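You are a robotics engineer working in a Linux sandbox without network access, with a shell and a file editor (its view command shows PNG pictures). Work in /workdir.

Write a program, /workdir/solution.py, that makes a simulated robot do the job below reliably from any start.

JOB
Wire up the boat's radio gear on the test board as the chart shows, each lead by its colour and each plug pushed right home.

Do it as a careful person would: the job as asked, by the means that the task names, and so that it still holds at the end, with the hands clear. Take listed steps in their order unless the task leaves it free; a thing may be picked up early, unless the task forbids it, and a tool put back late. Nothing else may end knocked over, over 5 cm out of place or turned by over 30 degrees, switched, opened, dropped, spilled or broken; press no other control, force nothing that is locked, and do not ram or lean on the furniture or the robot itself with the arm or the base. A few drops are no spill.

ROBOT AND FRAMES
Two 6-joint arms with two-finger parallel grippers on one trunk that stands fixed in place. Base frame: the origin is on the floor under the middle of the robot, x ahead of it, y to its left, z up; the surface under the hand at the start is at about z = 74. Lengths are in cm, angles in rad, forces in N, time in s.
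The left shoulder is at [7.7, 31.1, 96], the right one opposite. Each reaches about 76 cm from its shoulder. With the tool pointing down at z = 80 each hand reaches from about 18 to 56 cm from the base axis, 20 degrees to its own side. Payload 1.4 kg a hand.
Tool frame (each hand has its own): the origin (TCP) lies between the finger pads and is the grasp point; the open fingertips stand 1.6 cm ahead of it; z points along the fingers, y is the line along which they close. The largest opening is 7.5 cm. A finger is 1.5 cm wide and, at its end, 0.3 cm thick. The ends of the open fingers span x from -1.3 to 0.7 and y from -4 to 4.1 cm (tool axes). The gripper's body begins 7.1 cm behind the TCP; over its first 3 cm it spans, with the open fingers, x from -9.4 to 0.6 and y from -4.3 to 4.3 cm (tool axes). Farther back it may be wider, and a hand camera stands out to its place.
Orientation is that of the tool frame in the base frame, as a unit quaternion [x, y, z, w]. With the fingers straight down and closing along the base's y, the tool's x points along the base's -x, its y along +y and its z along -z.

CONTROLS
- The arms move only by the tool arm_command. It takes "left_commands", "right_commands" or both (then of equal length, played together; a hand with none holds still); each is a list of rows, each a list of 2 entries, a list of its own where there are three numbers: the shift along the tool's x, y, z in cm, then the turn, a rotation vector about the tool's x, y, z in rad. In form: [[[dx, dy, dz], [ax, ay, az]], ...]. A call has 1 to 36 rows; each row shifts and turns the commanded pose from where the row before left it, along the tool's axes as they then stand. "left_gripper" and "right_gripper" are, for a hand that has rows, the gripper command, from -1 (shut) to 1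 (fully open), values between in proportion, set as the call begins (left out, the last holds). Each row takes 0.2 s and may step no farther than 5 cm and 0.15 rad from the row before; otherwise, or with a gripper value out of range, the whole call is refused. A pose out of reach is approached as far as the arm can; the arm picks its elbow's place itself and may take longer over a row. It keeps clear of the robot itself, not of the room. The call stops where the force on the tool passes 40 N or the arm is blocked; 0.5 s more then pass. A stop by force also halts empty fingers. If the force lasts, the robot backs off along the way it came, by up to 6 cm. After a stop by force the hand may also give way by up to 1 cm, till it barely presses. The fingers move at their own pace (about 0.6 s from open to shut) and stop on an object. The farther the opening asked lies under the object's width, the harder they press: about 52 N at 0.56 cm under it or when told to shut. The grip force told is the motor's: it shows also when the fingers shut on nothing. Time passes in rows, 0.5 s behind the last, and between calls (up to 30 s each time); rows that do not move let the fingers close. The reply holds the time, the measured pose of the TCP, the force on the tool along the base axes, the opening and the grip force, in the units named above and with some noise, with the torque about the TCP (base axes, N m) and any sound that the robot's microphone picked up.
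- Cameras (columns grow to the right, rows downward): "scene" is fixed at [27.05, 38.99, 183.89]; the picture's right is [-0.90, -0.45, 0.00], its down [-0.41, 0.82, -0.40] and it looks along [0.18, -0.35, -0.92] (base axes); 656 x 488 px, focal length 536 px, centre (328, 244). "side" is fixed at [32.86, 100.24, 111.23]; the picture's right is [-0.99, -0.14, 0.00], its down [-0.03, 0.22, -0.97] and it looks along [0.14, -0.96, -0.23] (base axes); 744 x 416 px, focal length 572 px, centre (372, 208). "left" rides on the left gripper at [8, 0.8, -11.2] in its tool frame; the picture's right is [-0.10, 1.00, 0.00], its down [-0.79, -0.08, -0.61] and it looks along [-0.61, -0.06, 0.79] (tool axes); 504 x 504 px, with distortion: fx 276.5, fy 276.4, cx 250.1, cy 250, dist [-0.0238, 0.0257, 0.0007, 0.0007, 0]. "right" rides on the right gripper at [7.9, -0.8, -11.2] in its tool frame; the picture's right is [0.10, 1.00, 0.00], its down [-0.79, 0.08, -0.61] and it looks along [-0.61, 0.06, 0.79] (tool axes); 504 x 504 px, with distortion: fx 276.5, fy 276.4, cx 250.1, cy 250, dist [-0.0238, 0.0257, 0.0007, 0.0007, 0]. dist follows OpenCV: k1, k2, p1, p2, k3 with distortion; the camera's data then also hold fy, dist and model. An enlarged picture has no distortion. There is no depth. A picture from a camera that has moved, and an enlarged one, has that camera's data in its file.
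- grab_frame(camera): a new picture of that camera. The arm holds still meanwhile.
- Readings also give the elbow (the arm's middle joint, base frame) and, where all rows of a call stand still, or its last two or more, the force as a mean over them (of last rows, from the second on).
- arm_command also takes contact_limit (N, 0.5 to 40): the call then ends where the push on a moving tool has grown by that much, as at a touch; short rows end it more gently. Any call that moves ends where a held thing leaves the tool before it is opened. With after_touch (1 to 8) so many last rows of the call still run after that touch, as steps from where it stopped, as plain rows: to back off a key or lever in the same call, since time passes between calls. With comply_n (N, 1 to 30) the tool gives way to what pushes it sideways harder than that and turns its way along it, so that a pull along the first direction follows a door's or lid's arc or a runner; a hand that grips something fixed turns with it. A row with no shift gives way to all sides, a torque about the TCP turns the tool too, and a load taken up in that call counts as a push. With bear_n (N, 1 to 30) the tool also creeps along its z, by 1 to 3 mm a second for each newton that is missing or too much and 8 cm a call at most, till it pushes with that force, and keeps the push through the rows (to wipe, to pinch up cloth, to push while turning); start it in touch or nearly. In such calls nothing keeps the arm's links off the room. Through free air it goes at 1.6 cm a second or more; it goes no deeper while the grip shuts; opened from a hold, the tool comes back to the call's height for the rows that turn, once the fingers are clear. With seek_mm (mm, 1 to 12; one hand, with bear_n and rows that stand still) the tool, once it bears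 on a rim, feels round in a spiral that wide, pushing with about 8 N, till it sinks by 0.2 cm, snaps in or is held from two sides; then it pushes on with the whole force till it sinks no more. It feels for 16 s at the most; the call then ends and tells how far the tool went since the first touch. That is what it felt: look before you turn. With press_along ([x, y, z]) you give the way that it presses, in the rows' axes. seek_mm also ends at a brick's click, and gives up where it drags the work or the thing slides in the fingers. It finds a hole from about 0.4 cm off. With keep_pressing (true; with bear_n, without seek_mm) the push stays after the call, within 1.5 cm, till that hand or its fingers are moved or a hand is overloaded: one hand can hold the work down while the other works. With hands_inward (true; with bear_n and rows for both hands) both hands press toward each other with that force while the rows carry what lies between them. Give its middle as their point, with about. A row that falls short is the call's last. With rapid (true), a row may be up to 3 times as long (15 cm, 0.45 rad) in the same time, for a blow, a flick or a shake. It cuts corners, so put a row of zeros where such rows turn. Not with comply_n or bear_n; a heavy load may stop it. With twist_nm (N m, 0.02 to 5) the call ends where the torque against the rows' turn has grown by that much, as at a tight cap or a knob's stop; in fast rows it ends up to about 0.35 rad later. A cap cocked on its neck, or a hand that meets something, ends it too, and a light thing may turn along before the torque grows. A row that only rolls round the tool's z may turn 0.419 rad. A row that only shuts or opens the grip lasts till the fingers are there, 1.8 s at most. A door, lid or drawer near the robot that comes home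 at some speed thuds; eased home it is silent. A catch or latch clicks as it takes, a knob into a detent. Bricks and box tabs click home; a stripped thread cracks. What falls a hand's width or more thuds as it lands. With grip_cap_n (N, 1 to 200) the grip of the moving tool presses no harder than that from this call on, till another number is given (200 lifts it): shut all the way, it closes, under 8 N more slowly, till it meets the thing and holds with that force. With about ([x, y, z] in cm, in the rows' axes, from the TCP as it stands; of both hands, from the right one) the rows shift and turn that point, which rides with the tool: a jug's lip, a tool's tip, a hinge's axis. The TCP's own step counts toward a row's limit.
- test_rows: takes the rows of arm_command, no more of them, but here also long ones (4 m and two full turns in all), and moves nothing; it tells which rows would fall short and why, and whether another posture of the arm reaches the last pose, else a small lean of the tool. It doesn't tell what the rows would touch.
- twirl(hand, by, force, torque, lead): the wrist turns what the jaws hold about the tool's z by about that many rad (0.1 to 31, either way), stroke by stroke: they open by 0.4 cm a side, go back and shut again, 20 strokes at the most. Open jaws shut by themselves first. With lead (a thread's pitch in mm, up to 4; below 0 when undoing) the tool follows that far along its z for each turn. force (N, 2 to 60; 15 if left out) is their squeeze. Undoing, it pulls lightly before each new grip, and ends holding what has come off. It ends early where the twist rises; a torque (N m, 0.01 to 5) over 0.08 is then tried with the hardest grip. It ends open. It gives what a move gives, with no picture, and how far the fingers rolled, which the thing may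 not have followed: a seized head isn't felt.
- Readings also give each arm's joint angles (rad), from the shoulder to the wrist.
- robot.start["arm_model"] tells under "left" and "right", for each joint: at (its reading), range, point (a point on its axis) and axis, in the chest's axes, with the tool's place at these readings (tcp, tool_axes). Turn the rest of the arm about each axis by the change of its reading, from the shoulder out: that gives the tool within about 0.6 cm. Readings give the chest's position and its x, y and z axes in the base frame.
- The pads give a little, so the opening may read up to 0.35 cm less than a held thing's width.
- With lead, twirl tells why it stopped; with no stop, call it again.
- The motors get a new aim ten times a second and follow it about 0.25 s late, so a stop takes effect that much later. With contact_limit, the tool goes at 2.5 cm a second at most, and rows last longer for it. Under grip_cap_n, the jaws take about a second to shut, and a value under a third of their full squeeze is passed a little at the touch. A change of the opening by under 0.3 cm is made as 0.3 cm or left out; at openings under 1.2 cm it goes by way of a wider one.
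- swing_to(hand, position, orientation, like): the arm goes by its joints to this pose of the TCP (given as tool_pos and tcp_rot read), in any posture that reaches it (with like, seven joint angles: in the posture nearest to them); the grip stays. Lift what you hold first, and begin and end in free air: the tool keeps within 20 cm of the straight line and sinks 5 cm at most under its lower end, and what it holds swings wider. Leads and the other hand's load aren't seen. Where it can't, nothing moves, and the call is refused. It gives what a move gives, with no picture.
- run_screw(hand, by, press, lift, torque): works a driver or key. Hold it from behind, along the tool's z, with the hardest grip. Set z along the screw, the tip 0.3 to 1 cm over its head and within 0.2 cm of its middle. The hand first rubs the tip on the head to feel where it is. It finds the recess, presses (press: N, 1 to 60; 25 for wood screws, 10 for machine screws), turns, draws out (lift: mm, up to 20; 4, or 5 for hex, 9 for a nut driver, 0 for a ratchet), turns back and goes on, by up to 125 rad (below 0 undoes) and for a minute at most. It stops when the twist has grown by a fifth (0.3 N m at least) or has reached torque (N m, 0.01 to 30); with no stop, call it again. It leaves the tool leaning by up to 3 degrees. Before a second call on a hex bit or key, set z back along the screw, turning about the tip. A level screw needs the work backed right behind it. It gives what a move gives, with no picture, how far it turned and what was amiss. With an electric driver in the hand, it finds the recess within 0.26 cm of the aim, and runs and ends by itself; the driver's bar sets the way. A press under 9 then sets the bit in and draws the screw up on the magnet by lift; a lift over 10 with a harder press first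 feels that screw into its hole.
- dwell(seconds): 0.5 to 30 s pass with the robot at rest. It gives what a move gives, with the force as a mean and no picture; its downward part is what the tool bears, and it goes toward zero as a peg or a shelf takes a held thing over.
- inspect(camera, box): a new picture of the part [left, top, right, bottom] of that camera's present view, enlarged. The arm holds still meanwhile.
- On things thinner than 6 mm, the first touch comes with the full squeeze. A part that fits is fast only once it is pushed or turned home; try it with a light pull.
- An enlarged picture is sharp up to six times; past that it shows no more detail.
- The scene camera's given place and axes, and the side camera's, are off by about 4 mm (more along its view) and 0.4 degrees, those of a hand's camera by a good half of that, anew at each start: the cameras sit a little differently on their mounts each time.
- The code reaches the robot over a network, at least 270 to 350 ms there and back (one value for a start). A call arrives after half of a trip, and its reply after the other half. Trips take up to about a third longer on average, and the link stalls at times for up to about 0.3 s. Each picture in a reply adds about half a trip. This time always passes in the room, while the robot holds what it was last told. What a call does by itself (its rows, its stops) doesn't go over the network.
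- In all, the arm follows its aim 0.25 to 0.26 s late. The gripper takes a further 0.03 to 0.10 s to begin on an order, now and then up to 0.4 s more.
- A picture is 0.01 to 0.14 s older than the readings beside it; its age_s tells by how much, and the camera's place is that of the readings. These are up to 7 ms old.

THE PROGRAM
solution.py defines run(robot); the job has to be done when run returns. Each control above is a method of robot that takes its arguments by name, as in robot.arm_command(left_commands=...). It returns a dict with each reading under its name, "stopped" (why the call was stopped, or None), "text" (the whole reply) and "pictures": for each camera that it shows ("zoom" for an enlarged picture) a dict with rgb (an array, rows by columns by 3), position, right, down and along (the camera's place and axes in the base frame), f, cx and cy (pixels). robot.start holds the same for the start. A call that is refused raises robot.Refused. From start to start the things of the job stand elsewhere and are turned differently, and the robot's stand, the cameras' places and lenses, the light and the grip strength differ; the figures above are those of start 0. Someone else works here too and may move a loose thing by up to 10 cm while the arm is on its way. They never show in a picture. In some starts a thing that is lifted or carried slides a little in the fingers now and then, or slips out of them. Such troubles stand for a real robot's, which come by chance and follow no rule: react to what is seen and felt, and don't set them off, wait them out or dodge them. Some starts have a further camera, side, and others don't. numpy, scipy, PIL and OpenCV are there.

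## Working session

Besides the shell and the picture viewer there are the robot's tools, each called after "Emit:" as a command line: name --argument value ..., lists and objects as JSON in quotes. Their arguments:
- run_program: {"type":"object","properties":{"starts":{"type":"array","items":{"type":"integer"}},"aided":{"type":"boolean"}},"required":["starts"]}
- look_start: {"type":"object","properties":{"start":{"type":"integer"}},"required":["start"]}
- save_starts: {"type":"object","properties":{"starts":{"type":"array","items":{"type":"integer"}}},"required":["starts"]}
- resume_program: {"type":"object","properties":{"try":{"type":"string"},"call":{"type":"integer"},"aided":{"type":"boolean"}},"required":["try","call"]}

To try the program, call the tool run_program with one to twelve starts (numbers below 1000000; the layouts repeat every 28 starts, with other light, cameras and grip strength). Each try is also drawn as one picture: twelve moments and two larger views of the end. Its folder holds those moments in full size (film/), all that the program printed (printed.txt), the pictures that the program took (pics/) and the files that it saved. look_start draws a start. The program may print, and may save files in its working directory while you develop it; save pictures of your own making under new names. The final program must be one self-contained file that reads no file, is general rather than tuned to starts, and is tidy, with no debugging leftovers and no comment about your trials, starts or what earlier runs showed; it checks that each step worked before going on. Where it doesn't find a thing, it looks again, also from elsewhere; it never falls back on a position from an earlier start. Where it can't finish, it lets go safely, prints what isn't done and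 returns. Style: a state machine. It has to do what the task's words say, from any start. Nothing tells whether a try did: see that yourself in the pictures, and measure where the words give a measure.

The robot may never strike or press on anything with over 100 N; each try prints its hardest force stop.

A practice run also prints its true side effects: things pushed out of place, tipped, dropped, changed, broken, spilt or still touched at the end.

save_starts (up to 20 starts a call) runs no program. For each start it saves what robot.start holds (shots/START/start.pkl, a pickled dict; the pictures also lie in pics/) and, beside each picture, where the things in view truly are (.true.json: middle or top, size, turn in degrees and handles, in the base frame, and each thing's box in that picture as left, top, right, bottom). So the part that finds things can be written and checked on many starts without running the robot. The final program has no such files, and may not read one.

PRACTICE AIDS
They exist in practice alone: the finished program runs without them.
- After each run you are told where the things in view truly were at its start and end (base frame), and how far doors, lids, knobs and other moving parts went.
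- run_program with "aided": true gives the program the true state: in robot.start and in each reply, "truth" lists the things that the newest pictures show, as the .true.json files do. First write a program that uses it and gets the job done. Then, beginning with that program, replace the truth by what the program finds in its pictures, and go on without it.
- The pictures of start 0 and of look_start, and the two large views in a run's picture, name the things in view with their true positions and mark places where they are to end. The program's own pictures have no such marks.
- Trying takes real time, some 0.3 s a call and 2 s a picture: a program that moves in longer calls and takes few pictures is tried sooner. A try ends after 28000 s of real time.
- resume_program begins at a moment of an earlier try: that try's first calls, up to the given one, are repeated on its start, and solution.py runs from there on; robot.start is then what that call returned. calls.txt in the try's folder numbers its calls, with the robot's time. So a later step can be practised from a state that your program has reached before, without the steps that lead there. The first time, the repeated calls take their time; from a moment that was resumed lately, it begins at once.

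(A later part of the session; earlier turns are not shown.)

```bash
cd /workdir; cat src/a_geometry.py src/b_vision.py
```

```text
"""Wires the radio gear on the test board: finds the board and the leads with the hand
cameras, takes each plug, and pushes it home while the other hand holds the board down."""
from dataclasses import dataclass, replace
from itertools import product

import cv2
import numpy as np
from scipy import ndimage
from scipy.optimize import least_squares
from scipy.spatial.transform import Rotation

# ---------------------------------------------------------------------------- the things
# Board frame: origin on the table under the middle of the socket face, x into the board,
# y to the left, z up. Lengths are in cm, angles in rad, forces in N.
TABLE_HEIGHT = 74.0
BOARD_BOXES = np.array([              # least and greatest corner
    [0, -26.5, 0.3, 10.0, 26.5, 2.1],     # wooden base
    [0, 20.85, 2.1, 7.5, 25.7, 7.05],     # servo
    [0, 9.7, 2.1, 6.6, 19.4, 6.6],        # receiver
    [0, -6.6, 2.1, 7.5, 8.1, 7.0],        # controller
    [0, -18.05, 2.1, 7.0, -8.1, 6.8],     # battery
    [0, -25.75, 2.1, 7.5, -19.8, 6.5]])   # motor
BOARD_FITTINGS = np.array([
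    [5.0, 21.0, 7.0, 7.5, 25.5, 8.3],     # servo horn
    [4.7, 10.5, 6.6, 6.3, 13.5, 12.5],    # aerial
    [4.0, -3.0, 7.0, 7.5, 4.5, 8.2],      # cooling fins
    [3.2, -24.2, 6.5, 10.0, -21.4, 9.4]])  # motor can
SOCKET_HEIGHT = 3.7
RING_RADIUS = 0.611
CHART = {                             # each lead's two sockets, by their y
    'blue': (12.0, 5.8),                  # receiver THROTTLE, controller SIGNAL
    'yellow': (0.8, -22.65),              # controller MOTOR, motor INPUT
    'green': (23.2, 17.0),                # servo INPUT, receiver RUDDER
    'red': (-4.2, -13.05)}                # controller BATTERY, battery OUTPUT
PIN_LENGTH = {'yellow': 1.0, 'blue': 1.4, 'green': 1.4, 'red': 1.0}
CORD_LENGTH = {'yellow': 37.0, 'blue': 32.0, 'green': 32.0, 'red': 32.0}
BODY_LENGTH, BODY_RADIUS, RELIEF_LENGTH, CORD_RADIUS = 2.7, 0.6, 0.9, 0.19

# Colours as (log brightness, log red/green, log blue/green), relative to the table's.
LEAD_SHADES = {'yellow': (0.25, -1.1), 'blue': (-0.5, 0.8), 'green': (-0.7, -0.45),
               'red': (1.25, -0.03)}
BOARD_SHADES = np.array([             # each box's sides, each box's top, then the table
    [-0.92, 0.23, -0.37], [-1.3, 0.02, -0.02], [-1.0, 0, 0], [-1.1, 0.6, -0.05],
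    [-1.14, -0.16, 0.33], [-1.27, -0.13, -0.15],
    [-0.6, 0.19, -0.29], [-0.6, 0, 0.03], [-0.27, -0.04, 0.07], [-0.66, 0.85, -0.09],
    [-0.54, -0.49, 0.59], [-0.8, -0.28, -0.25], [-0.25, 0, 0]])
SHADE_WEIGHTS = np.array([0.35, 1, 1])

# ---------------------------------------------------------------------------- the robot
SIDES = {'left': 1, 'right': -1}
JOINT_MIN = np.array([-2.583, -1.536, 0.035, -1.536, 0.035, -2.059])
JOINT_MAX = np.array([3.019, 2.059, 3.054, 1.536, 3.107, 2.059])
JOINT_STIFFNESS = np.array([8000, 8000, 8000, 1000, 1000, 1000.0])      # N cm / rad
UPPER_ARM, FOREARM, FOREARM_BEND = 26.4, 25.224, np.arctan2(6, 24.5)
FULL_OPENING = 7.5
FINGER_HEEL = np.array([0.7, 0, 1.6])     # lowest corner of the fingers when they lean forward
FINGER_SECTIONS = [(1.6, -0.8, 0.3), (-1, -2.7, 0.95), (-3, -4.2, 1.8),      # z, front x,
                   (-5.3, -6.8, 2.6), (-7, -9.4, 2.6)]                       # thickness
STAND_CORNER = np.array([14.0, 85.5])      # x and z of the front top edge of the robot's stand
HAND_EXTREMES = np.array([[8, 0, -11.2, 2.5], [-4.4, 0, -16.6, 5], [-9.4, 4.3, -8, 0.5],
                          [-9.4, -4.3, -8, 0.5]])     # camera, wrist, body: centre and radius
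SKEW_PIVOT = np.array([0, 0, -5.0])       # the readings' angular error turns about here

EX, EY, UP = np.eye(3)
rad = np.radians


# ---------------------------------------------------------------------------- geometry
def unit(v):
    return v / np.maximum(np.linalg.norm(v, axis=-1, keepdims=True), 1e-9)


def wrap(angle):
    return (angle + np.pi) % (2 * np.pi) - np.pi


def direction(yaw, rise=0.0):
    return np.array([np.cos(yaw) * np.cos(rise), np.sin(yaw) * np.cos(rise), np.sin(rise)])


def frame(origin=(0, 0, 0), axes=np.eye(3)):
    pose = np.eye(4)
    pose[:3, :3], pose[:3, 3] = axes, origin
    return pose


def turned(rotation_vector):
    return frame(axes=cv2.Rodrigues(np.asarray(rotation_vector, float))[0])


def inverse(pose):
    return frame(-pose[:3, 3] @ pose[:3, :3], pose[:3, :3].T)


def apply(pose, points):
    return np.asarray(points, float) @ pose[:3, :3].T + pose[:3, 3]


def rotation_of(pose):
    return Rotation.from_matrix(pose[:3, :3]).as_rotvec()


def on_table(x, y, yaw):
    return frame([x, y, TABLE_HEIGHT]) @ turned(UP * yaw)


def hand_pose(point, yaw, pitch, roll=0.0, tool_point=(0, 0, 0)):
    """The fingers point down, lean forward by pitch and sideways by roll, head along yaw,
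    and have tool_point at point."""
    return (frame(point) @ turned(UP * yaw) @ turned(EX * roll) @ turned(EY * (np.pi - pitch))
            @ frame(-np.asarray(tool_point, float)))


def between(start, end, share):
    """The pose part of the way along the straight line from start to end."""
    pose = start @ turned(share * rotation_of(inverse(start) @ end))
    pose[:3, 3] = (1 - share) * start[:3, 3] + share * end[:3, 3]
    return pose


def robust(errors):
    """Residuals for least squares in which outliers count little."""
    return np.sign(errors) * np.sqrt(np.log1p(errors ** 2))


def best_fit(residuals, start, scale=1.0):
    """Least squares from a start, for unknowns that may be off by about `scale`."""
    start = np.asarray(start, float)
    step = least_squares(lambda step: residuals(start + step * scale), np.zeros(len(start))).x
    return start + step * scale


# ---------------------------------------------------------------------------- kinematics
def tool_pose(side, joints):
    sign = SIDES[side]
    out = direction(-sign * joints[0])
    across = np.cross(UP, out)

    def link(angle):
        return np.sin(angle) * out + np.cos(angle) * UP

    last = link(joints[1:4].sum())
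    wrist = (np.array([6, 30 * sign, 96]) + 2 * out + UPPER_ARM * link(joints[1])
             + FOREARM * link(joints[1] + joints[2] - FOREARM_BEND) + 7.4 * last)
    z = np.sin(joints[4]) * last - sign * np.cos(joints[4]) * across
    level = np.cross(across, last)
    x = np.cos(joints[5]) * level - sign * np.sin(joints[5]) * np.cross(z, level)
    return frame(wrist + 4.4 * x + 16.63 * z, np.stack([x, np.cross(z, x), z], 1))


def joints_for(side, pose):
    """Joint angles for a tool pose; beyond the arm's length they fall outside their range."""
    sign = SIDES[side]
    x, z = pose[:3, 0], pose[:3, 2]
    wrist = pose[:3, 3] - 4.4 * x - 16.63 * z - [6, 30 * sign, 96]
    bearing = np.arctan2(wrist[1], wrist[0])
    out = direction(bearing)
    across = np.array([-out[1], out[0], 0])
    last = unit(z - (z @ across) * across)
    ahead, high = (wrist - 7.4 * last) @ out - 2, (wrist - 7.4 * last)[2]
    cosine = (ahead ** 2 + high ** 2 - UPPER_ARM ** 2 - FOREARM ** 2) / (2 * UPPER_ARM * FOREARM)
    bend = np.arccos(np.clip(cosine, -1, 1))
    shoulder = np.arctan2(ahead, high) - np.arctan2(FOREARM * np.sin(bend),
                                                    UPPER_ARM + FOREARM * np.cos(bend))
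    elbow = bend + FOREARM_BEND
    tilt = np.arctan2(last @ out, last[2]) % (2 * np.pi) - shoulder - elbow
    level = last[2] * out - (last @ out) * UP
    roll = np.arctan2(np.linalg.det([level, x, z]), level @ x)
    return np.array([-sign * bearing, shoulder, elbow, tilt,
                     np.arccos(np.clip(-sign * (z @ across), -1, 1)), -sign * roll])


def joint_margin(joints):
    """How far the joints are from their limits and the elbow from being straight."""
    return min((joints - JOINT_MIN).min(), (JOINT_MAX - joints).min(),
               (joints[2] - FOREARM_BEND - 0.2) / 2)


def deflection(side, joints, tool_point, force):
    """How far the soft joints have to be aimed beyond their place to exert a force."""
    place = apply(tool_pose(side, joints), tool_point)
    torques = [(apply(tool_pose(side, joints + 1e-5 * axis), tool_point) - place) @ force / 1e-5
               for axis in np.eye(6)]
    return np.array(torques) / JOINT_STIFFNESS


# ---------------------------------------------------------------------------- pictures
def sample(image, pixels, border=cv2.BORDER_REPLICATE):
    """The image at rows of (column, row) positions."""
    pixels = pixels.astype(np.float32)
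    return cv2.remap(image, pixels[..., 0], pixels[..., 1], cv2.INTER_LINEAR, borderMode=border)


def raw_shades(rgb):
    levels = np.log(cv2.GaussianBlur(rgb.astype(np.float32), (0, 0), 0.6) + 6)
    red, green, blue = np.moveaxis(levels, -1, 0)
    return np.stack([levels.mean(-1), red - green, blue - green], -1)


def table_shade(rgb):
    """The commonest bright colour in the part of the picture that the hand leaves free."""
    shades = raw_shades(rgb)[:len(rgb) * 2 // 5:2, ::2].reshape(-1, 3)
    shades = shades[shades[:, 0] > np.percentile(shades[:, 0], 85) - 0.5]
    shade = np.median(shades, 0)
    for spread in (0.15, 0.08, 0.05):
        shade = np.median(shades[np.linalg.norm((shades - shade)[:, 1:], axis=1) < spread], 0)
    return shade


class View:
    """A hand camera's picture, without distortion and colour cast. `tool` places the hand,
    and so the camera, in the frame that the view is asked about."""

    def __init__(self, picture, mount, tool, opening, white):
        rgb, self.focal = picture['rgb'], picture['f']
        self.centre = np.array([picture['cx'], picture['cy']]) - 0.5
        if np.any(picture.get('dist')):
            lens = np.array([[self.focal, 0, self.centre[0]],
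                             [0, picture.get('fy', self.focal), self.centre[1]], [0, 0, 1]])
            plain = lens.copy()
            plain[1, 1] = self.focal
            maps = cv2.initUndistortRectifyMap(lens, np.array(picture['dist']), None, plain,
                                               rgb.shape[1::-1], cv2.CV_32FC1)
            rgb = cv2.remap(rgb, *maps, cv2.INTER_LINEAR, borderMode=cv2.BORDER_REPLICATE)
        self.rgb = cv2.GaussianBlur(rgb.astype(np.float32), (0, 0), 0.7)
        self.shades = raw_shades(rgb) - white.astype(np.float32)
        upper = self.shades[:len(rgb) * 2 // 5]
        plain = upper[np.linalg.norm(upper[..., 1:], axis=-1) < 0.1, 0]
        self.shades[..., 0] -= (np.percentile(plain, 65) if len(plain) > upper[..., 0].size / 5
                                else np.percentile(self.shades[..., 0], 90))
        self.mount, self.tool, self.opening = mount, tool, opening

    @property
    def eye(self):
        return apply(self.tool, self.mount[:3, 3])

    def project(self, points):
        camera = self.tool @ self.mount
        local = (points - camera[:3, 3]) @ camera[:3, :3]
        return self.centre + self.focal * local[..., :2] / np.maximum(local[..., 2:], 0.1)

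    def rays(self, pixels):
        flat = (pixels - self.centre) / self.focal
        ahead = np.ones(flat.shape[:-1] + (1,))
        return np.concatenate([flat, ahead], -1) @ (self.tool @ self.mount)[:3, :3].T

    def scale_at(self, points):
        """Pixels per cm."""
        return self.focal / np.linalg.norm(points - self.eye, axis=-1)

    def unhidden(self):
        """1 where the hand does not hide the room."""
        mask = np.ones(self.shades.shape[:2], np.float32)
        parts = [[[x, y, z] for x in (-9.4, 0.8) for y in (-6.5, 6.5) for z in (-6.8, -16)]]
        for sign, pair in product((1, -1), zip(FINGER_SECTIONS, FINGER_SECTIONS[1:])):
            parts.append([[x, sign * (self.opening / 2 + y), z + 0.35] for z, front, thick in pair
                          for x in (front, 0.8) for y in (-0.25, thick + 0.25)])
        for corners in parts:
            outline = np.clip(self.project(apply(self.tool, corners)), -4000, 4000)
            cv2.fillConvexPoly(mask, cv2.convexHull(outline.astype(np.int32)), 0)
        return mask

    def lead_mask(self, colour):
        """From 0 to 1, how much each pixel has a lead's colour."""
        own = np.array(LEAD_SHADES[colour], np.float32)
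        along = self.shades[..., 1:] @ own / (own @ own)
        aside = abs(self.shades[..., 1:] @ np.array([-own[1], own[0]])) / (own @ own)
        return np.clip(2.2 * (along - aside) - 0.35, 0, 1)


# ---------------------------------------------------------------------------- the board
def cast(origin, rays):
    """For each ray: the row of BOARD_SHADES that it meets, and after how many ray lengths."""
    slope = 1 / np.where(abs(rays) < 1e-9, 1e-9, rays)[..., None, :]
    low, high = (BOARD_BOXES[:, :3] - origin) * slope, (BOARD_BOXES[:, 3:] - origin) * slope
    entries = np.minimum(low, high)
    near, far = entries.max(-1), np.maximum(low, high).min(-1)
    lengths = np.where((near < far) & (near > 0), near, np.inf)
    box, length = lengths.argmin(-1), lengths.min(-1)
    top = np.take_along_axis(entries.argmax(-1), box[..., None], -1)[..., 0] == 2
    return np.where(np.isfinite(length), box + len(BOARD_BOXES) * top, -1), length


def board_edges():
    """Points along the edges of the board's boxes, and the edges' directions."""
    points, tangents = [], []
    for box, axis in product(BOARD_BOXES, range(3)):
        first, second = [other for other in range(3) if other != axis]
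        run = np.arange(box[axis] + 0.4, box[axis + 3] - 0.3, 0.8 if axis == 1 else 0.45)
        for a, b in product(box[first::3], box[second::3]):
            edge = np.empty((len(run), 3))
            edge[:, axis], edge[:, first], edge[:, second] = run, a, b
            points.append(edge)
            tangents.append(np.tile(np.eye(3)[axis], (len(run), 1)))
    return np.vstack(points), np.vstack(tangents)


EDGE_POINTS, EDGE_TANGENTS = board_edges()


def search_board(view, span, swing):
    """Shifts and turns the view over the table to where the modules' colours fit best."""
    patches = {-1: [[-2.5, y, 0] for y in range(-26, 27, 2)],
               0: [[0, y, 1.2] for y in range(-26, 27)]}
    for index, box in enumerate(BOARD_BOXES[1:], 1):
        across = np.arange(box[1] + 0.5, box[4])
        patches[index] = [[0, y, z] for y in across for z in (2.7, box[5] - 0.5)]
        patches[index + len(BOARD_BOXES)] = [[x, y, box[5]] for y in across for x in (0.5, 3.8, 6)]
    small, free = view.shades[::2, ::2], view.unhidden()[::2, ::2]
    likeness = {row: free * (np.exp(-(((small - BOARD_SHADES[row]) * SHADE_WEIGHTS) ** 2).sum(-1)
                                    / 0.06) - 0.25) for row in patches}
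    shifts = np.array([[x, y, 0] for x in np.arange(-span, span + 0.1, 0.6)
                       for y in np.arange(-span, span + 0.1, 0.6)])
    best, board = -np.inf, np.eye(4)
    for yaw in np.arange(-swing, swing + 0.01, 0.035):
        scores = sum(sample(cv2.GaussianBlur(likeness[row].astype(np.float32), (0, 0), 1),
                            view.project(shifts[:, None] + apply(turned(UP * yaw), points)) / 2,
                            cv2.BORDER_CONSTANT).sum(1) for row, points in patches.items())
< truncated lines 319-543 >
...des, (0, 0), 1))
        for cord in self.cords.values():
            cord &= self.room > 0
        self.clutter = {colour: distance_to(np.any([self.cords[other] for other in CHART
                                                    if other != colour], 0))
                        for colour in CHART}      # the distance from the other leads
        self.loops = {colour: distance_to(np.any([self.cords[other] & (other != colour)
                                                  for other in {colour, *self.seated.values()}], 0))
                      for colour in CHART}        # and from those of them that hang in sockets
        self.plugs = [plug for colour in CHART for plug in self.loose_plugs(colour)]
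        self.overheads = {colour: distance_to(self.raised_parts(colour)) for colour in CHART}
        self.overhead = np.min(list(self.overheads.values()), 0)

    def shows_seated(self, colour, socket):
        """False if the views that have this socket in them show no plug in it."""
        body = seated_plug(colour, socket).centre + np.outer(np.linspace(-1.3, 0.7, 9), EX)
        shown = []
        for view in self.views:
            pixels = view.project(body + np.outer([-0.4, 0, 0.4], EY)[:, None])
            if sample(view.unhidden(), pixels, cv2.BORDER_CONSTANT).min() > 0.99:
                shown.append(sample(view.lead_mask(colour), pixels).mean(1).max())
        dev('seated?', colour, socket, np.array(shown))  # dev
        return max(shown, default=1) > 0.3

    def chart_obstacles(self, shades):
        """Finds the free table, and the distance from low things, tall things and walls."""
        plain = ((np.linalg.norm(shades[..., 1:], axis=-1) < 0.14) & (shades[..., 0] > -0.7)
                 & (self.from_wall > 0))
        bulky = without_thin_parts(self.seen & ~plain, 1.5)
        parts, _ = ndimage.label(bulky)
        bulky &= (np.bincount(parts.ravel()) * CELL ** 2 > 25)[parts]
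        parts, _ = ndimage.label(without_thin_parts(self.seen & ~bulky & (self.from_wall > 0), 1.2))
        table = parts == np.bincount(parts[parts > 0], minlength=2).argmax()
        self.room = -distance_to(table)
        columns = np.flatnonzero(table.any(0))
        x, y = MAP_POINTS[table.argmax(0)[columns], columns].T
        self.edge = best_fit(lambda line: robust(np.polyval(line, y) - x), [0, np.median(x)])
        bulky &= (self.inland(MAP_POINTS) > 1) & (self.from_wall > 0)
        low = ndimage.binary_fill_holes(without_thin_parts(
            bulky & (shades[..., 1] > 0.3) & (shades[..., 2] > -0.3 * shades[..., 1]), 0.6))
        tall = without_thin_parts(bulky & (distance_to(low) > 1), 1)
        self.obstacles = [(3.0, distance_to(low) - 0.3), (10.5, distance_to(tall) - 2.0),
                          (50.0, self.from_wall)]

    def inland(self, points):
        """How far points lie from the table's front edge."""
        return points[..., 0] - np.polyval(self.edge, points[..., 1])

    def loose_plugs(self, colour):
        """The plugs of a lead that lie on the table, each from the view that shows it best."""
        places = map_points(BODY_RADIUS)[(self.room > -0.8) & (self.obstacles[0][1] > 0)
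                                         & (MAP_POINTS[..., 0] < 10)]
        found = []
        for view in self.views:
            taken = [view.project(np.array([-2, y, SOCKET_HEIGHT])) for y in self.seated]
            for plug in find_plugs(view, colour, places):
                scale, pixel = view.scale_at(plug.centre), view.project(plug.centre)
                if (cast(view.eye, plug.centre - view.eye)[1] > 1
                        and all(np.linalg.norm(pixel - other) > 1.8 * scale for other in taken)):
                    found.append((plug.score + 0.2 * np.log(scale), plug))
        plugs = []
        for _, plug in sorted(found, key=lambda entry: -entry[0]):
            if all(np.linalg.norm(plug.centre - other.centre) > 2.8 for other in plugs):
                plugs.append(plug)
        return plugs[:sum(y not in self.seated for y in CHART[colour])]

    def raised_parts(self, colour):
        """The cells under a lead's seated plugs, and under its cord till it reaches the table."""
        region = np.zeros(self.room.shape, bool)
        for socket in set(CHART[colour]) & set(self.seated):
            plug = seated_plug(colour, socket)
            points = np.vstack([plug.centre + np.outer(np.arange(-4, 2), EX),
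                                self.trace_cord(plug, 10)])
            region[cells_of(points)] = True
        return region

    def trace_cord(self, plug, length):
        """Points a cm apart along a plug's cord, as far as it can be followed."""
        masks = [cv2.dilate(view.lead_mask(plug.colour) * view.unhidden(), np.ones((3, 3)))
                 for view in self.views]
        turns = np.linspace(-0.45, 0.45, 9)
        paths, yaws, gains = plug.tail[None, None], np.array([plug.yaw + np.pi]), np.zeros((1, 1))
        for step in range(1, int(length)):
            parents = np.repeat(np.arange(len(paths)), len(turns))
            bends = np.tile(turns, len(paths))
            yaws = yaws[parents] + bends
            points = paths[parents, -1] + np.stack([np.cos(yaws), np.sin(yaws), 0 * yaws], 1)
            points[:, 2] = np.interp(step, (2, 12), (plug.centre[2], CORD_RADIUS))
            shown = np.max([sample(mask, view.project(points[None]), cv2.BORDER_CONSTANT)[0]
                            for mask, view in zip(masks, self.views)], 0)
            shown *= (look_up(self.room, points) > -0.3) | (step < 6)
            retraced = (np.linalg.norm(paths[parents, :-3] - points[:, None], axis=2) < 0.8).any(1)
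            totals = gains[parents, -1] + shown * ~retraced - 0.35 - 0.8 * bends ** 2
            order = np.argsort(-totals)
            cells = np.round(np.c_[points[order, :2] / 0.3, yaws[order] / 0.2])
            kept = order[np.sort(np.unique(cells, axis=0, return_index=True)[1])[:300]]
            paths = np.concatenate([paths[parents[kept]], points[kept, None]], 1)
            gains, yaws = np.c_[gains[parents[kept]], totals[kept]], yaws[kept]
        best, end = np.unravel_index(gains.argmax(), gains.shape)
        return paths[best, :end + 1]

    def clearance(self, centres, radii):
        """The least room between these spheres and anything that stands on the table."""
        boxes = np.vstack([BOARD_BOXES, BOARD_FITTINGS]
                          + [[-4, y - 0.6, 0, 0, y + 0.6, 4.3] for y in self.seated])
        beyond = np.maximum(boxes[:, :3] - centres[:, None], centres[:, None] - boxes[:, 3:])
        room = (np.linalg.norm(beyond.clip(0), axis=-1) + beyond.max(-1).clip(None, 0)).min(1)
        for height, distance in self.obstacles:
            room = np.minimum(room, np.maximum(look_up(distance, centres), centres[:, 2] - height))
        return (room - radii).min()


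# ---------------------------------------------------------------------------- close-ups
def find_edges(view, values, pixels, normals, reach):
    """Where `values` falls along the normals, within `reach` pixels, and whether it does."""
    steps = np.arange(-reach - 4, reach + 4.1, 0.5)
    lines = pixels[:, None] + steps[:, None] * normals[:, None]
    offsets, falls = locate_steps(sample(values, lines), 6)
    near = np.round(offsets[:, None] + len(steps) // 2 + np.arange(-5, 6)).astype(int)
    slopes = np.linalg.norm(np.gradient(sample(view.rgb, lines), axis=1), axis=2)
    slopes = np.take_along_axis(slopes, near, 1)
    weights = np.clip(slopes - 0.5 * slopes.max(1, keepdims=True), 1e-9, None)
    edges = pixels + ((weights * steps[near]).sum(1) / weights.sum(1))[:, None] * normals
    inside = ((edges > 3) & (edges < np.array(values.shape[::-1]) - 4)).all(1)
    return edges, inside & (falls > 0.15)


def plug_frame(state):
    """From the body's centre, yaw and rise; x runs toward the pin."""
    return frame(state[:3]) @ turned(UP * state[3]) @ turned(-EY * state[4])


def plug_outline(view, state):
    """Points of a plug's outline as the view sees it, their pixels and outward normals."""
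    pose = plug_frame(state)
    eye = apply(inverse(pose), view.eye)
    away, facing = np.hypot(*eye[1:]), np.arctan2(eye[2], eye[1])

    def around(x, radius, angle):
        x, radius, angle = np.broadcast_arrays(x, radius, facing + angle)
        return np.stack([x, radius * np.cos(angle), radius * np.sin(angle)], -1)

    curves, half = [], BODY_LENGTH / 2
    for x, radius in ((np.linspace(half - 0.1, 0.15 - half, 14), np.full(14, BODY_RADIUS)),
                      (np.linspace(-half - 0.15, -half - 0.8, 4), np.linspace(0.397, 0.295, 4))):
        taper = (radius[-1] - radius[0]) / (x[-1] - x[0])
        limb = np.arccos(np.clip((radius[0] + taper * (eye[0] - x[0])) / away, -1, 1))
        curves += [(around(x, radius, angle), around(x, radius + 0.02, angle))
                   for angle in (limb, -limb)]
    limb = np.arccos(min(1, BODY_RADIUS / away))
    for x, radius in ((half, BODY_RADIUS), (0.05 - half, BODY_RADIUS - 0.015)):
        arc = (limb, 2 * np.pi - limb) if (eye[0] - x) * x > 0 else (-limb, limb)
        angles = np.linspace(*arc, 22)[1:-1]
        curves.append((around(x, radius, angles), around(x * 1.02, radius, angles)))
    outline = []
    for points, beyond in curves:
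        pixels = view.project(apply(pose, points))
        normals = unit(np.gradient(pixels, axis=0))[:, ::-1] * [1, -1]
        outward = ((view.project(apply(pose, beyond)) - pixels) * normals).sum(1)
        outline.append((points, pixels, normals * np.sign(outward)[:, None]))
    return [np.vstack(part) for part in zip(*outline)]


def fit_plug(view, colour, guess, spread, start=None, held=False):
    """A plug's state (see plug_frame) from its outline, and the share of it that fits."""
    own = np.array(LEAD_SHADES[colour], np.float32)
    values = (np.clip(view.shades[..., 1:] @ own / (own @ own), 0.05, 1.3)
              * np.clip(view.shades[..., 0] + 2.3, 0, 1))
    state = np.array(guess if start is None else start, float)
    scale = view.scale_at(state[:3])

    def errors(state):
        return ((view.project(apply(plug_frame(state), points)) - edges) * normals).sum(1)

    def residuals(state):
        return np.r_[robust(errors(state) / tolerance)[found] * tolerance / (0.04 * scale),
                     (state - guess) / spread]

    for reach in (0.3, 0.2, 0.12, 0.07, 0.04):
        points, pixels, normals = plug_outline(view, state)
        edges, found = find_edges(view, values, pixels, normals, max(3, round(reach * scale)))
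        visible = (abs(points[:, 1]) < 0.45) | (points[:, 0] < -1.15) | (not held)
        found &= visible
        tolerance = max(1.2, reach * scale / 3)
        state = best_fit(residuals, state, spread)
    return state, (found & (abs(errors(state)) < max(1.2, 0.035 * scale))).sum() / visible.sum()


def find_cord(view, piece):
    """The stretch of cord nearest to where this one is expected; None if there is none."""
    mask = view.lead_mask(piece.colour) * view.unhidden()
    offsets, turns = np.arange(-2.5, 2.51, 0.05), np.arange(-0.5, 0.51, 0.05)
    centres = piece.centre + np.outer(offsets, direction(piece.yaw + np.pi / 2))
    scores = np.array([sample(mask, view.project(
        centres[:, None] - UP * (BODY_RADIUS - CORD_RADIUS)
        + np.outer(np.linspace(-1.5, 1.5, 15), direction(piece.yaw + turn))),
        cv2.BORDER_CONSTANT).mean(1) for turn in turns])
    scores = ndimage.gaussian_filter(scores, 1.5) - 0.04 * abs(offsets)
    turn, offset = np.unravel_index(scores.argmax(), scores.shape)
    if scores.max() > 0.4:
        return replace(piece, centre=centres[offset], yaw=piece.yaw + turns[turn])


def shows_held_cord(view, colour):
    """Whether a cord of this colour comes out from between the shut fingers."""
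    points = np.array([[[1.0, y, z] for y in np.arange(-0.5, 0.51, 0.1)]
                       for z in np.arange(-1.5, 2.1, 0.1)])
    return sample(view.lead_mask(colour), view.project(apply(view.tool, points))).max() > 0.5


def search_ring(view, guess, span):
    """Where, within `span` of the guess, the board's face looks most like a socket's ring."""
    offsets = np.arange(-span - 0.85, span + 0.86, 0.05)
    grid = np.stack(np.broadcast_arrays(0, offsets, offsets[:, None]), -1)
    face = sample(np.log(view.rgb.min(-1) + 8), view.project(guess + grid))
    radii = np.hypot(*np.mgrid[-17:18, -17:18]) * 0.05
    scores = cv2.matchTemplate(face, ((radii > 0.3) & (radii < RING_RADIUS)).astype(np.float32),
                               cv2.TM_CCOEFF_NORMED)
    row, column = np.unravel_index(scores.argmax(), scores.shape)
    return guess + grid[row + 17, column + 17]


def fit_ring(view, guess):
    """The centre of the pale ring round a socket, and the share of its rim that fits."""
    angles = np.linspace(0, 2 * np.pi, 72, endpoint=False)
    rim = RING_RADIUS * np.stack([0 * angles, np.cos(angles), np.sin(angles)], 1)
    values, scale = np.log(view.rgb.min(-1) + 8), view.scale_at(guess)
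    centre = np.array(guess, float)

    def errors(centre):
        return ((view.project(centre + rim) - edges) * normals).sum(1)

    def residuals(centre):
        return np.r_[robust(errors(centre) / tolerance)[found] * tolerance / (0.03 * scale),
                     (centre - guess) / [0.12, 0.4, 0.4]]

    for reach in (0.25, 0.15, 0.1, 0.06, 0.04):
        pixels = view.project(centre + rim)
        normals = unit(pixels - view.project(centre))
        edges, found = find_edges(view, values, pixels, normals, max(3, round(reach * scale)))
        tolerance = max(0.7, reach * scale / 4)
        centre = best_fit(residuals, centre, 0.3)
    return centre, (found & (abs(errors(centre)) < max(1, 0.02 * scale))).mean()


def camera_shift(view):
    """How far the camera sits from its given place on the hand, told by where the open
    fingers' ends show against the table; None if they do not show clearly."""
    offsets = np.arange(-0.9, 0.9, 0.02)
    grid = np.stack(np.broadcast_arrays(0, offsets, offsets[:, None]), -1)
    heels = FINGER_HEEL + np.outer([1, -1], EY) * (view.opening / 2 + 0.15)
    shown = []
    for heel in heels:
        level = sample(view.shades[..., 0], view.project(apply(view.tool, heel + grid)))
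        dark, light = np.percentile(level, [4, 75])
        parts, _ = ndimage.label(level < (dark + light) / 2)
        finger = parts == np.bincount(parts[0][parts[0] > 0], minlength=2).argmax()
        end = np.count_nonzero(finger.sum(1) > 4)
        if light - dark < 0.8 or not 12 < end < len(offsets) - 5 or finger[end - 8].sum() > 30:
            return None
        shown.append(heel + [0, offsets[finger[end - 8]].mean(), offsets[end]])
    pixels = view.project(apply(view.tool, shown))
    return best_fit(lambda shift: np.r_[
        (view.project(apply(view.tool, heels - shift)) - pixels).ravel(), shift / 0.3], np.zeros(3))
```

```bash
cd /workdir; sed -n 130,362p src/b_vision.py
```

```text
        scores = sum(sample(cv2.GaussianBlur(likeness[row].astype(np.float32), (0, 0), 1),
                            view.project(shifts[:, None] + apply(turned(UP * yaw), points)) / 2,
                            cv2.BORDER_CONSTANT).sum(1) for row, points in patches.items())
        if scores.max() > best:
            best, board = scores.max(), frame(shifts[scores.argmax()]) @ turned(UP * yaw)
    view.tool = inverse(board) @ view.tool


def locate_steps(profiles, half):
    """In each row of values: where they fall most between neighbouring windows, counted
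    from the row's middle, and by how much."""
    sums = np.cumsum(np.pad(profiles, ((0, 0), (1, 0))), 1)
    falls = (2 * sums[:, half:-half] - sums[:, :-2 * half] - sums[:, 2 * half:]) / half
    nearness = 1 - 0.25 * np.linspace(-1, 1, falls.shape[1]) ** 2
    at = (falls * nearness).argmax(1).clip(1, falls.shape[1] - 2)
    before, peak, after = (falls[np.arange(len(at)), at + step] for step in (-1, 0, 1))
    fraction = np.clip((before - after) / np.minimum(2 * (before - 2 * peak + after), -1e-6), -1, 1)
    return at + fraction - (falls.shape[1] - 1) / 2, peak


def match_board_edges(view, free, reach):
    """The board's visible edge points, where the picture has them, their normals there,
    and which of them were found."""
    pixels = view.project(EDGE_POINTS)
    normals = unit(view.project(EDGE_POINTS + 0.05 * EDGE_TANGENTS) - pixels)[:, ::-1] * [1, -1]
    back, fore = (cast(view.eye, view.rays(pixels + step * normals))[0] for step in (-1.5, 1.5))
    shown = ((back != fore) & (cast(view.eye, EDGE_POINTS - view.eye)[1] > 0.99)
             & (sample(free, pixels[None], cv2.BORDER_CONSTANT)[0] > 0.99))
    points, pixels, normals = EDGE_POINTS[shown], pixels[shown], normals[shown]
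    if len(points) == 0:
        return points, pixels, normals, np.zeros(0, bool)
    base = BOARD_SHADES[fore[shown]] * SHADE_WEIGHTS
    contrast = BOARD_SHADES[back[shown]] * SHADE_WEIGHTS - base
    scale = view.scale_at(points)
    window = max(0.25, 3.2 / np.median(scale))
    spacing = (reach + window) * scale / 30
    lines = pixels[:, None] + np.outer(spacing, np.arange(-30, 31))[..., None] * normals[:, None]
    shades = sample(view.shades, lines) * SHADE_WEIGHTS - base[:, None]
    profiles = (shades * contrast[:, None]).sum(-1) / (contrast ** 2).sum(-1)[:, None]
    offsets, falls = locate_steps(profiles.clip(-0.5, 1.5), round(30 * window / (reach + window)))
    return points, pixels + (offsets * spacing)[:, None] * normals, normals, falls > 0.3


def fit_board(view, expected, slack):
    """Moves the view until the board's edges fit; returns the share that do. The hand is
    thought to be near `expected`, give or take `slack` for the board's place on the table."""
    spread = np.array([0.05 + slack / 50, 0.04, 0.04, 0.6 + slack, 0.6 + slack, 0.45])
    pivot, free = apply(expected, SKEW_PIVOT), view.unhidden()

    def place(state):
        view.tool = (frame(pivot + state[3:]) @ turned(UP * state[0]) @ turned([*state[1:3], 0])
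                     @ frame(-pivot) @ expected)

    def errors():
        return ((view.project(points) - pixels) * normals).sum(1)

    def residuals(state):
        place(state)
        return np.r_[0.6 * robust(errors() / tolerance)[found], state / spread]

    turn = rotation_of(view.tool @ inverse(expected))
    state = np.r_[turn[2], turn[:2], apply(view.tool, SKEW_PIVOT) - pivot]
    for reach in (1.3, 0.9, 0.6, 0.4, 0.25):
        points, pixels, normals, found = match_board_edges(view, free, reach)
        if found.sum() < 30:
            return 0.0
        tolerance = np.maximum(0.8, reach * view.scale_at(points) / 4)
        state = best_fit(residuals, state, spread.clip(0, 1))
        place(state)
    return (found & (abs(errors()) < np.maximum(1.2, 0.1 * view.scale_at(points)))).mean()


def refit_board(view, slack):
    """The best of fit_board from several starts round where the hand is thought to be."""
    expected, fits = view.tool, []
    changes = np.diag([1, 1.2, 0.06])
    for (x, y, yaw), z in product([np.zeros(3), *changes, *-changes], (0, -1.2, 1.2)):
        view.tool = (frame(expected[:3, 3] + [x, y, z]) @ turned(UP * yaw)
                     @ frame(-expected[:3, 3]) @ expected)
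        fits.append((fit_board(view, expected, slack), view.tool))
    dev('refit', np.array([share for share, _ in fits]))  # dev
    share, view.tool = max(fits, key=lambda fit: fit[0])
    return share


# ---------------------------------------------------------------------------- the table
CELL = 0.2
MAP_ORIGIN = np.array([-34.0, -54.0])
MAP_POINTS = np.moveaxis(np.mgrid[:280, :540], 0, -1) * CELL + MAP_ORIGIN


def cells_of(points):
    cells = np.round((np.asarray(points)[..., :2] - MAP_ORIGIN) / CELL).astype(int)
    return tuple(np.moveaxis(cells.clip(0, np.array(MAP_POINTS.shape[:2]) - 1), -1, 0))


def look_up(chart, points):
    """A map of the table at the points' x and y."""
    return chart[cells_of(points)]


def map_points(height):
    return np.dstack([MAP_POINTS, np.full(MAP_POINTS.shape[:2], height)])


def distance_to(region):
    """Signed distance of each cell of the map from a region."""
    if not region.any():
        return np.full(region.shape, 99.0)
    outside, inside = (cv2.distanceTransform(part.astype(np.uint8), cv2.DIST_L2, 5)
                       for part in (~region, region))
    return (outside - inside) * CELL


def without_thin_parts(region, radius):
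    return distance_to(distance_to(region) < -radius) < radius


@dataclass
class Plug:
    """A plug, or a piece of its cord that stands in for it."""
    colour: str
    centre: np.ndarray        # of its body
    yaw: float                # where its pin points
    score: float = 0.0
    remainder: float = 0.0    # of a piece of cord: how far ahead of it the plug is
    dip: float = 0.0          # of its pin, where the cord props up its tail

    @property
    def tail(self):
        """Where the cord comes out."""
        return self.centre - (BODY_LENGTH / 2 + RELIEF_LENGTH) * direction(self.yaw)


def seated_plug(colour, socket):
    return Plug(colour, np.array([-BODY_LENGTH / 2, socket, SOCKET_HEIGHT]), 0.0)


def plug_template():
    """Points about a lying plug's centre with weights: for its body and cord, against
    anything of its colour beside and before them."""
    groups = [(1.0, product(np.linspace(-1.1, 1.1, 7), (-0.4, 0, 0.4))),
              (0.3, product((-1.9, -2.3, -2.7, -3.1), (0,))),
              (-0.6, product((-1, 0, 1), (-1.25, -1, 1, 1.25))),
              (-0.5, product((2.3, 2.7, 3.1), (-0.3, 0, 0.3))),
              (-0.3, product((-2.4, -2.9), (-0.8, 0.8)))]
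    points, weights = [], []
    for weight, group in groups:
        group = [[x, y, 0] for x, y in group]
        points += group
        weights += [weight / len(group)] * len(group)
    return np.array(points), np.array(weights)


TEMPLATE_POINTS, TEMPLATE_WEIGHTS = plug_template()


def find_plugs(view, colour, places):
    """The plugs of a colour that lie at any of these places, the likeliest first. Other
    cords may run across them."""
    own = view.lead_mask(colour) * view.unhidden()
    others = np.max([view.lead_mask(other) for other in CHART if other != colour], 0)
    covered = np.clip(own + 0.75 * cv2.dilate(others, np.ones((3, 3))) * view.unhidden(), 0, 1)

    def at(mask, points):
        return sample(mask, view.project(points), cv2.BORDER_CONSTANT)

    disc = np.array([0.4 * direction(yaw) for yaw in np.arange(6) * np.pi / 3] + [np.zeros(3)])
    places = places[np.concatenate([at(covered, part[None])[0] for part in
                                    np.array_split(places, len(places) // 30000 + 1)]) > 0.3]
    if len(places):
        places = places[:30000]
        around = places[:, None] + disc
        places = places[(at(covered, around).mean(1) > 0.6) & (at(own, around).mean(1) > 0.1)]
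    if not len(places):
        return []
    yaws, wanted = rad(np.arange(-180, 180, 6)), TEMPLATE_WEIGHTS.clip(0)
    scores = np.zeros((len(yaws), len(places)))
    for row, yaw in zip(scores, yaws):
        points = places[:, None] + apply(turned(UP * yaw), TEMPLATE_POINTS)
        shown = at(own, points)
        row += at(covered, points) @ wanted + shown @ (TEMPLATE_WEIGHTS - wanted)
        row *= shown @ wanted > 0.6
    plugs = []
    while scores.max() > 0.95:
        turn, place = np.unravel_index(scores.argmax(), scores.shape)
        plugs.append(Plug(colour, places[place], yaws[turn], scores.max()))
        scores[:, np.linalg.norm(places - places[place], axis=1) < 2.8] = 0
    return plugs


def find_wall(view, board):
    """The y, in the base frame, at which the table ends on the right."""
    ys = board[1, 3] - np.arange(36, 62, CELL)
    points = np.stack(np.broadcast_arrays(np.arange(32, 60.0)[:, None], ys, TABLE_HEIGHT), -1)
    pixels = view.project(apply(inverse(board), points))
    shown = sample(view.unhidden(), pixels, cv2.BORDER_CONSTANT) > 0.99
    shades = ndimage.uniform_filter1d(sample(view.shades, pixels) * [0.5, 1, 1], 3, axis=1)
    steps = np.ma.array(shades[:, 4:] - shades[:, :-4],
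                        mask=np.dstack([~(shown[:, 4:] & shown[:, :-4])] * 3))
    sizes = np.linalg.norm(np.ma.median(steps, 0).filled(0), axis=1) * (steps.count(0)[:, 0] > 7)
    dev('wall', ys[2 + sizes.argmax()], sizes.max(), np.sort(sizes[abs(np.arange(len(sizes)) - sizes.argmax()) > 6])[-1])  # dev
    return ys[2 + sizes.argmax()] if sizes.max() > 0.05 else ys[-1]


class Survey:
    """What lies on the table, in the board's frame, from views fitted to the board."""

    def __init__(self, views, seated, board, wall):
        self.views = views
        self.from_wall = apply(board, map_points(0))[..., 1] - wall
        self.seated = {socket: colour for socket, colour in seated.items()
                       if self.shows_seated(colour, socket)}
        points = map_points(0.3)
        sharpness = np.zeros(points.shape[:2])
        shades = np.zeros(points.shape, np.float32)
        self.cords = {colour: np.zeros(points.shape[:2], bool) for colour in CHART}
        for view in views:
            pixels = view.project(points)
            shown = sample(view.unhidden(), pixels, cv2.BORDER_CONSTANT) > 0.99
            shown &= cast(view.eye, points - view.eye)[1] > 1
            better = shown & (view.scale_at(points) > sharpness)
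            sharpness[better] = view.scale_at(points)[better]
            shades[better] = sample(view.shades, pixels)[better]
            for colour, cord in self.cords.items():
                cord[better] = (sample(view.lead_mask(colour), pixels) > 0.3)[better]
        self.seen = sharpness > 0
        self.chart_obstacles(cv2.GaussianBlur(shades, (0, 0), 1))
        for cord in self.cords.values():
            cord &= self.room > 0
        self.clutter = {colour: distance_to(np.any([self.cords[other] for other in CHART
                                                    if other != colour], 0))
                        for colour in CHART}      # the distance from the other leads
```

```bash
cd /workdir; cat src/c_arms.py
```

```text
# ---------------------------------------------------------------------------- the arms
class Setback(Exception):
    """A step did not work; the job lets go, looks again and goes on."""


class Stop(Setback):
    """The robot ended a move because it met too much force."""


class Arm:
    """One arm. Poses are in the board's frame and corrected for the error of the readings."""

    def __init__(self, rig, side):
        self.rig, self.side = rig, side
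        self.skew = np.eye(4)                 # from the hand as read to the hand as it is
        self.aim = self.joints
        self.opening = FULL_OPENING
        self.white = None
        self.camera_shifts = [np.zeros(3)]    # estimates of the camera's place on its mount
        self.camera_mount = inverse(self.reading) @ self.camera_of(rig.reply['pictures'][side])
        self.lens = rig.reply['pictures'][side]

    @staticmethod
    def camera_of(picture):
        return frame(picture['position'],
                     np.stack([picture['right'], picture['down'], picture['along']], 1))

    @property
    def joints(self):
        return np.delete(np.array(self.rig.reply[self.side + '_joint angles'], float), 2)

    @property
    def reading(self):
        return frame(self.rig.reply[self.side + '_tool_pos'],
                     Rotation.from_quat(self.rig.reply[self.side + '_tcp_rot']).as_matrix())

    @property
    def pose(self):
        return inverse(self.rig.board) @ self.reading @ self.skew

    @property
    def width(self):
        return self.rig.reply[self.side + '_grip_width']

    @property
    def support(self):
        """The upward force on the hand."""
        return self.rig.reply[self.side + '_contact_force'][2]

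    @property
    def trailing(self):
        """How far the hand is from its aim."""
        return np.linalg.norm((tool_pose(self.side, self.aim) - self.reading)[:3, 3])

    def solve(self, pose):
        return joints_for(self.side, self.rig.board @ pose @ inverse(self.skew))

    def room_before_stand(self, reading):
        """How much nearer the robot lets the camera come to its own stand."""
        x, y, z = (reading @ self.camera_mount)[:3, 3]
        beyond = np.array([x - max(0, 2.5 - abs(y) / 5), z]) - STAND_CORNER
        return np.linalg.norm(beyond.clip(0)) - 5.4

    def margin(self, *poses):
        """The least room in these poses: of the joints, of the camera before the stand, and
        of the hand beside the wall."""
        margins = []
        for pose in poses:
            stand = self.room_before_stand(self.rig.board @ pose @ inverse(self.skew))
            sides = apply(self.rig.board @ pose, HAND_EXTREMES[:, :3])[:, 1] - HAND_EXTREMES[:, 3]
            margins += [joint_margin(self.solve(pose)), (stand + 0.7) / 10,
                        (sides.min() - self.rig.wall + 0.5) / 10]
        return min(margins)

    def lag_at(self, pose):
        """What to add to the aim to make up for falling short of this pose."""
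        return np.clip(self.solve(pose) - joints_for(self.side, self.reading), -0.1, 0.1)

    def push(self, pose, tool_point, force):
        return deflection(self.side, self.solve(pose), tool_point, self.rig.board[:3, :3] @ force)

    def swing(self, pose):
        """Goes by the joints through free air."""
        joints = np.clip(self.solve(pose), JOINT_MIN + 0.03, JOINT_MAX - 0.03)
        goal = tool_pose(self.side, joints)
        self.rig.call('swing_to', hand=self.side, position=goal[:3, 3].tolist(),
                      orientation=Rotation.from_matrix(goal[:3, :3]).as_quat().tolist(),
                      like=np.insert(joints, 2, 0).tolist())
        self.aim = joints

    def track(self, poses, step=3.0, lag=0.0):
        """Aims, row by row, along straight lines from the present aim through the poses;
        step is the rows' length, for all lines or for each."""
        last = inverse(self.rig.board) @ tool_pose(self.side, self.aim - lag) @ self.skew
        aims = []
        for pose, length in zip(poses, np.broadcast_to(step, len(poses))):
            move = inverse(last) @ pose
            count = int(max(np.linalg.norm(move[:3, 3]), np.linalg.norm(rotation_of(move)) * 25)
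                        / length) + 1
            aims += [np.clip(self.solve(between(last, pose, (row + 1) / count)) + lag,
                             JOINT_MIN + 0.01, JOINT_MAX - 0.01) for row in range(count)]
            last = pose
        return aims

    def move(self, *poses, step=3.0, lag=0.0, rest=2):
        aims = self.track(poses, step, lag)
        self.rig.play({self: aims + aims[-1:] * rest})

    def tow(self, poses, most_lag, least_lag=0.0):
        """Moves in short legs, as long as the hand trails its aim by an amount between these."""
        aims = self.track(poses, 2.2)
        for first in range(0, len(aims), 3):
            if self.trailing < least_lag:
                return
            self.rig.play({self: aims[first:first + 3]})
            dev('tow', self.trailing, self.pose[:3, 3].round(0), self.rig.reply[self.side + '_contact_force'])  # dev
            if self.trailing > most_lag:
                self.aim = self.joints
                raise Setback('the lead is caught')

    def set_opening(self, opening):
        self.opening = opening
        self.rig.play({self: [self.aim] * 4})

    def box_round(self, points, radius):
        """The square part of the camera's picture that shows these points and what is near."""
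        local = apply(inverse(self.pose @ self.camera_mount), points)
        scales = self.lens['f'] / local[:, 2:].clip(1)
        low = ((local[:, :2] - radius) * scales).min(0)
        high = ((local[:, :2] + radius) * scales).max(0)
        half, size = min(max(high - low) / 2, 240), np.array(self.lens['rgb'].shape[1::-1])
        middle = np.clip([self.lens['cx'], self.lens['cy']] + (low + high) / 2, half, size - half)
        return np.r_[middle - half, middle + half].round().astype(int).tolist()

    def look(self, points=None, radius=None):
        """A picture from the hand's camera: all of it, or what lies round these points."""
        if points is None:
            picture = self.rig.call('grab_frame', camera=self.side)['pictures'][self.side]
        else:
            box = self.box_round(points, radius)
            picture = self.rig.call('inspect', camera=self.side, box=box)['pictures']['zoom']
        if self.white is None:
            self.white = table_shade(picture['rgb'])
        mount = inverse(self.reading) @ self.camera_of(picture)
        view = View(picture, mount, self.pose, self.width, self.white)
        shift = camera_shift(view) if points is not None and self.width > 2 else None
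        dev('camera shift', shift) if self.width > 2 else 0  # dev
        if shift is not None and np.linalg.norm(shift) < 0.55:
            self.camera_shifts.append(shift)
        view.mount = frame(np.median(self.camera_shifts, 0)) @ mount
        return view

    def believe(self, pose):
        """Takes the hand to be at this pose."""
        self.skew = inverse(self.reading) @ self.rig.board @ pose


class Rig:
    """The robot: its newest readings, both arms, and where the board stands before it."""

    def __init__(self, robot):
        self.robot, self.reply = robot, robot.start
        self.heard = ''
        self.board = on_table(50, -5, 0)      # a first guess, to aim the cameras by
        self.walls = []                       # each look's estimate of the right-hand wall's y
        self.wall = -np.inf
        self.arms = [Arm(self, side) for side in SIDES]

    def other(self, arm):
        return self.arms[arm is self.arms[0]]

    def call(self, control, **arguments):
        try:
            reply = getattr(self.robot, control)(**arguments)
        except self.robot.Refused as refusal:
            raise Setback(f'{control} was refused: {refusal}') from refusal
        self.heard += str(reply.get('heard') or '')
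        if 'left_tool_pos' in reply:
            self.reply = reply
        if reply.get('stopped'):
            for arm in self.arms:
                arm.aim = arm.joints
            raise Stop(f'{control} stopped: {reply["stopped"]}')
        return reply

    def play(self, tracks):
        """Plays equally long lists of joint aims, one for each moving arm."""
        rows = {arm: [] for arm in tracks}
        poses = {arm: [tool_pose(arm.side, aim) for aim in [arm.aim] + aims]
                 for arm, aims in tracks.items()}
        for index in range(len(next(iter(tracks.values())))):
            pairs = {arm: path[index:index + 2] for arm, path in poses.items()}
            moves = [inverse(start) @ end for start, end in pairs.values()]
            count = int(max(max(np.linalg.norm(move[:3, 3]) / 4.8,
                                np.linalg.norm(rotation_of(move)) / 0.145) for move in moves)) + 1
            for (arm, pair), part in product(pairs.items(), range(count)):
                move = inverse(between(*pair, part / count)) @ between(*pair, (part + 1) / count)
                rows[arm].append([move[:3, 3].tolist(), rotation_of(move).tolist()])
        for arm, aims in tracks.items():
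            arm.aim = aims[-1]
        for first in range(0, len(next(iter(rows.values()))), 36):
            arguments = {}
            for arm in tracks:
                arguments[arm.side + '_commands'] = rows[arm][first:first + 36]
                arguments[arm.side + '_gripper'] = 2 * arm.opening / FULL_OPENING - 1
            self.call('arm_command', **arguments)
```

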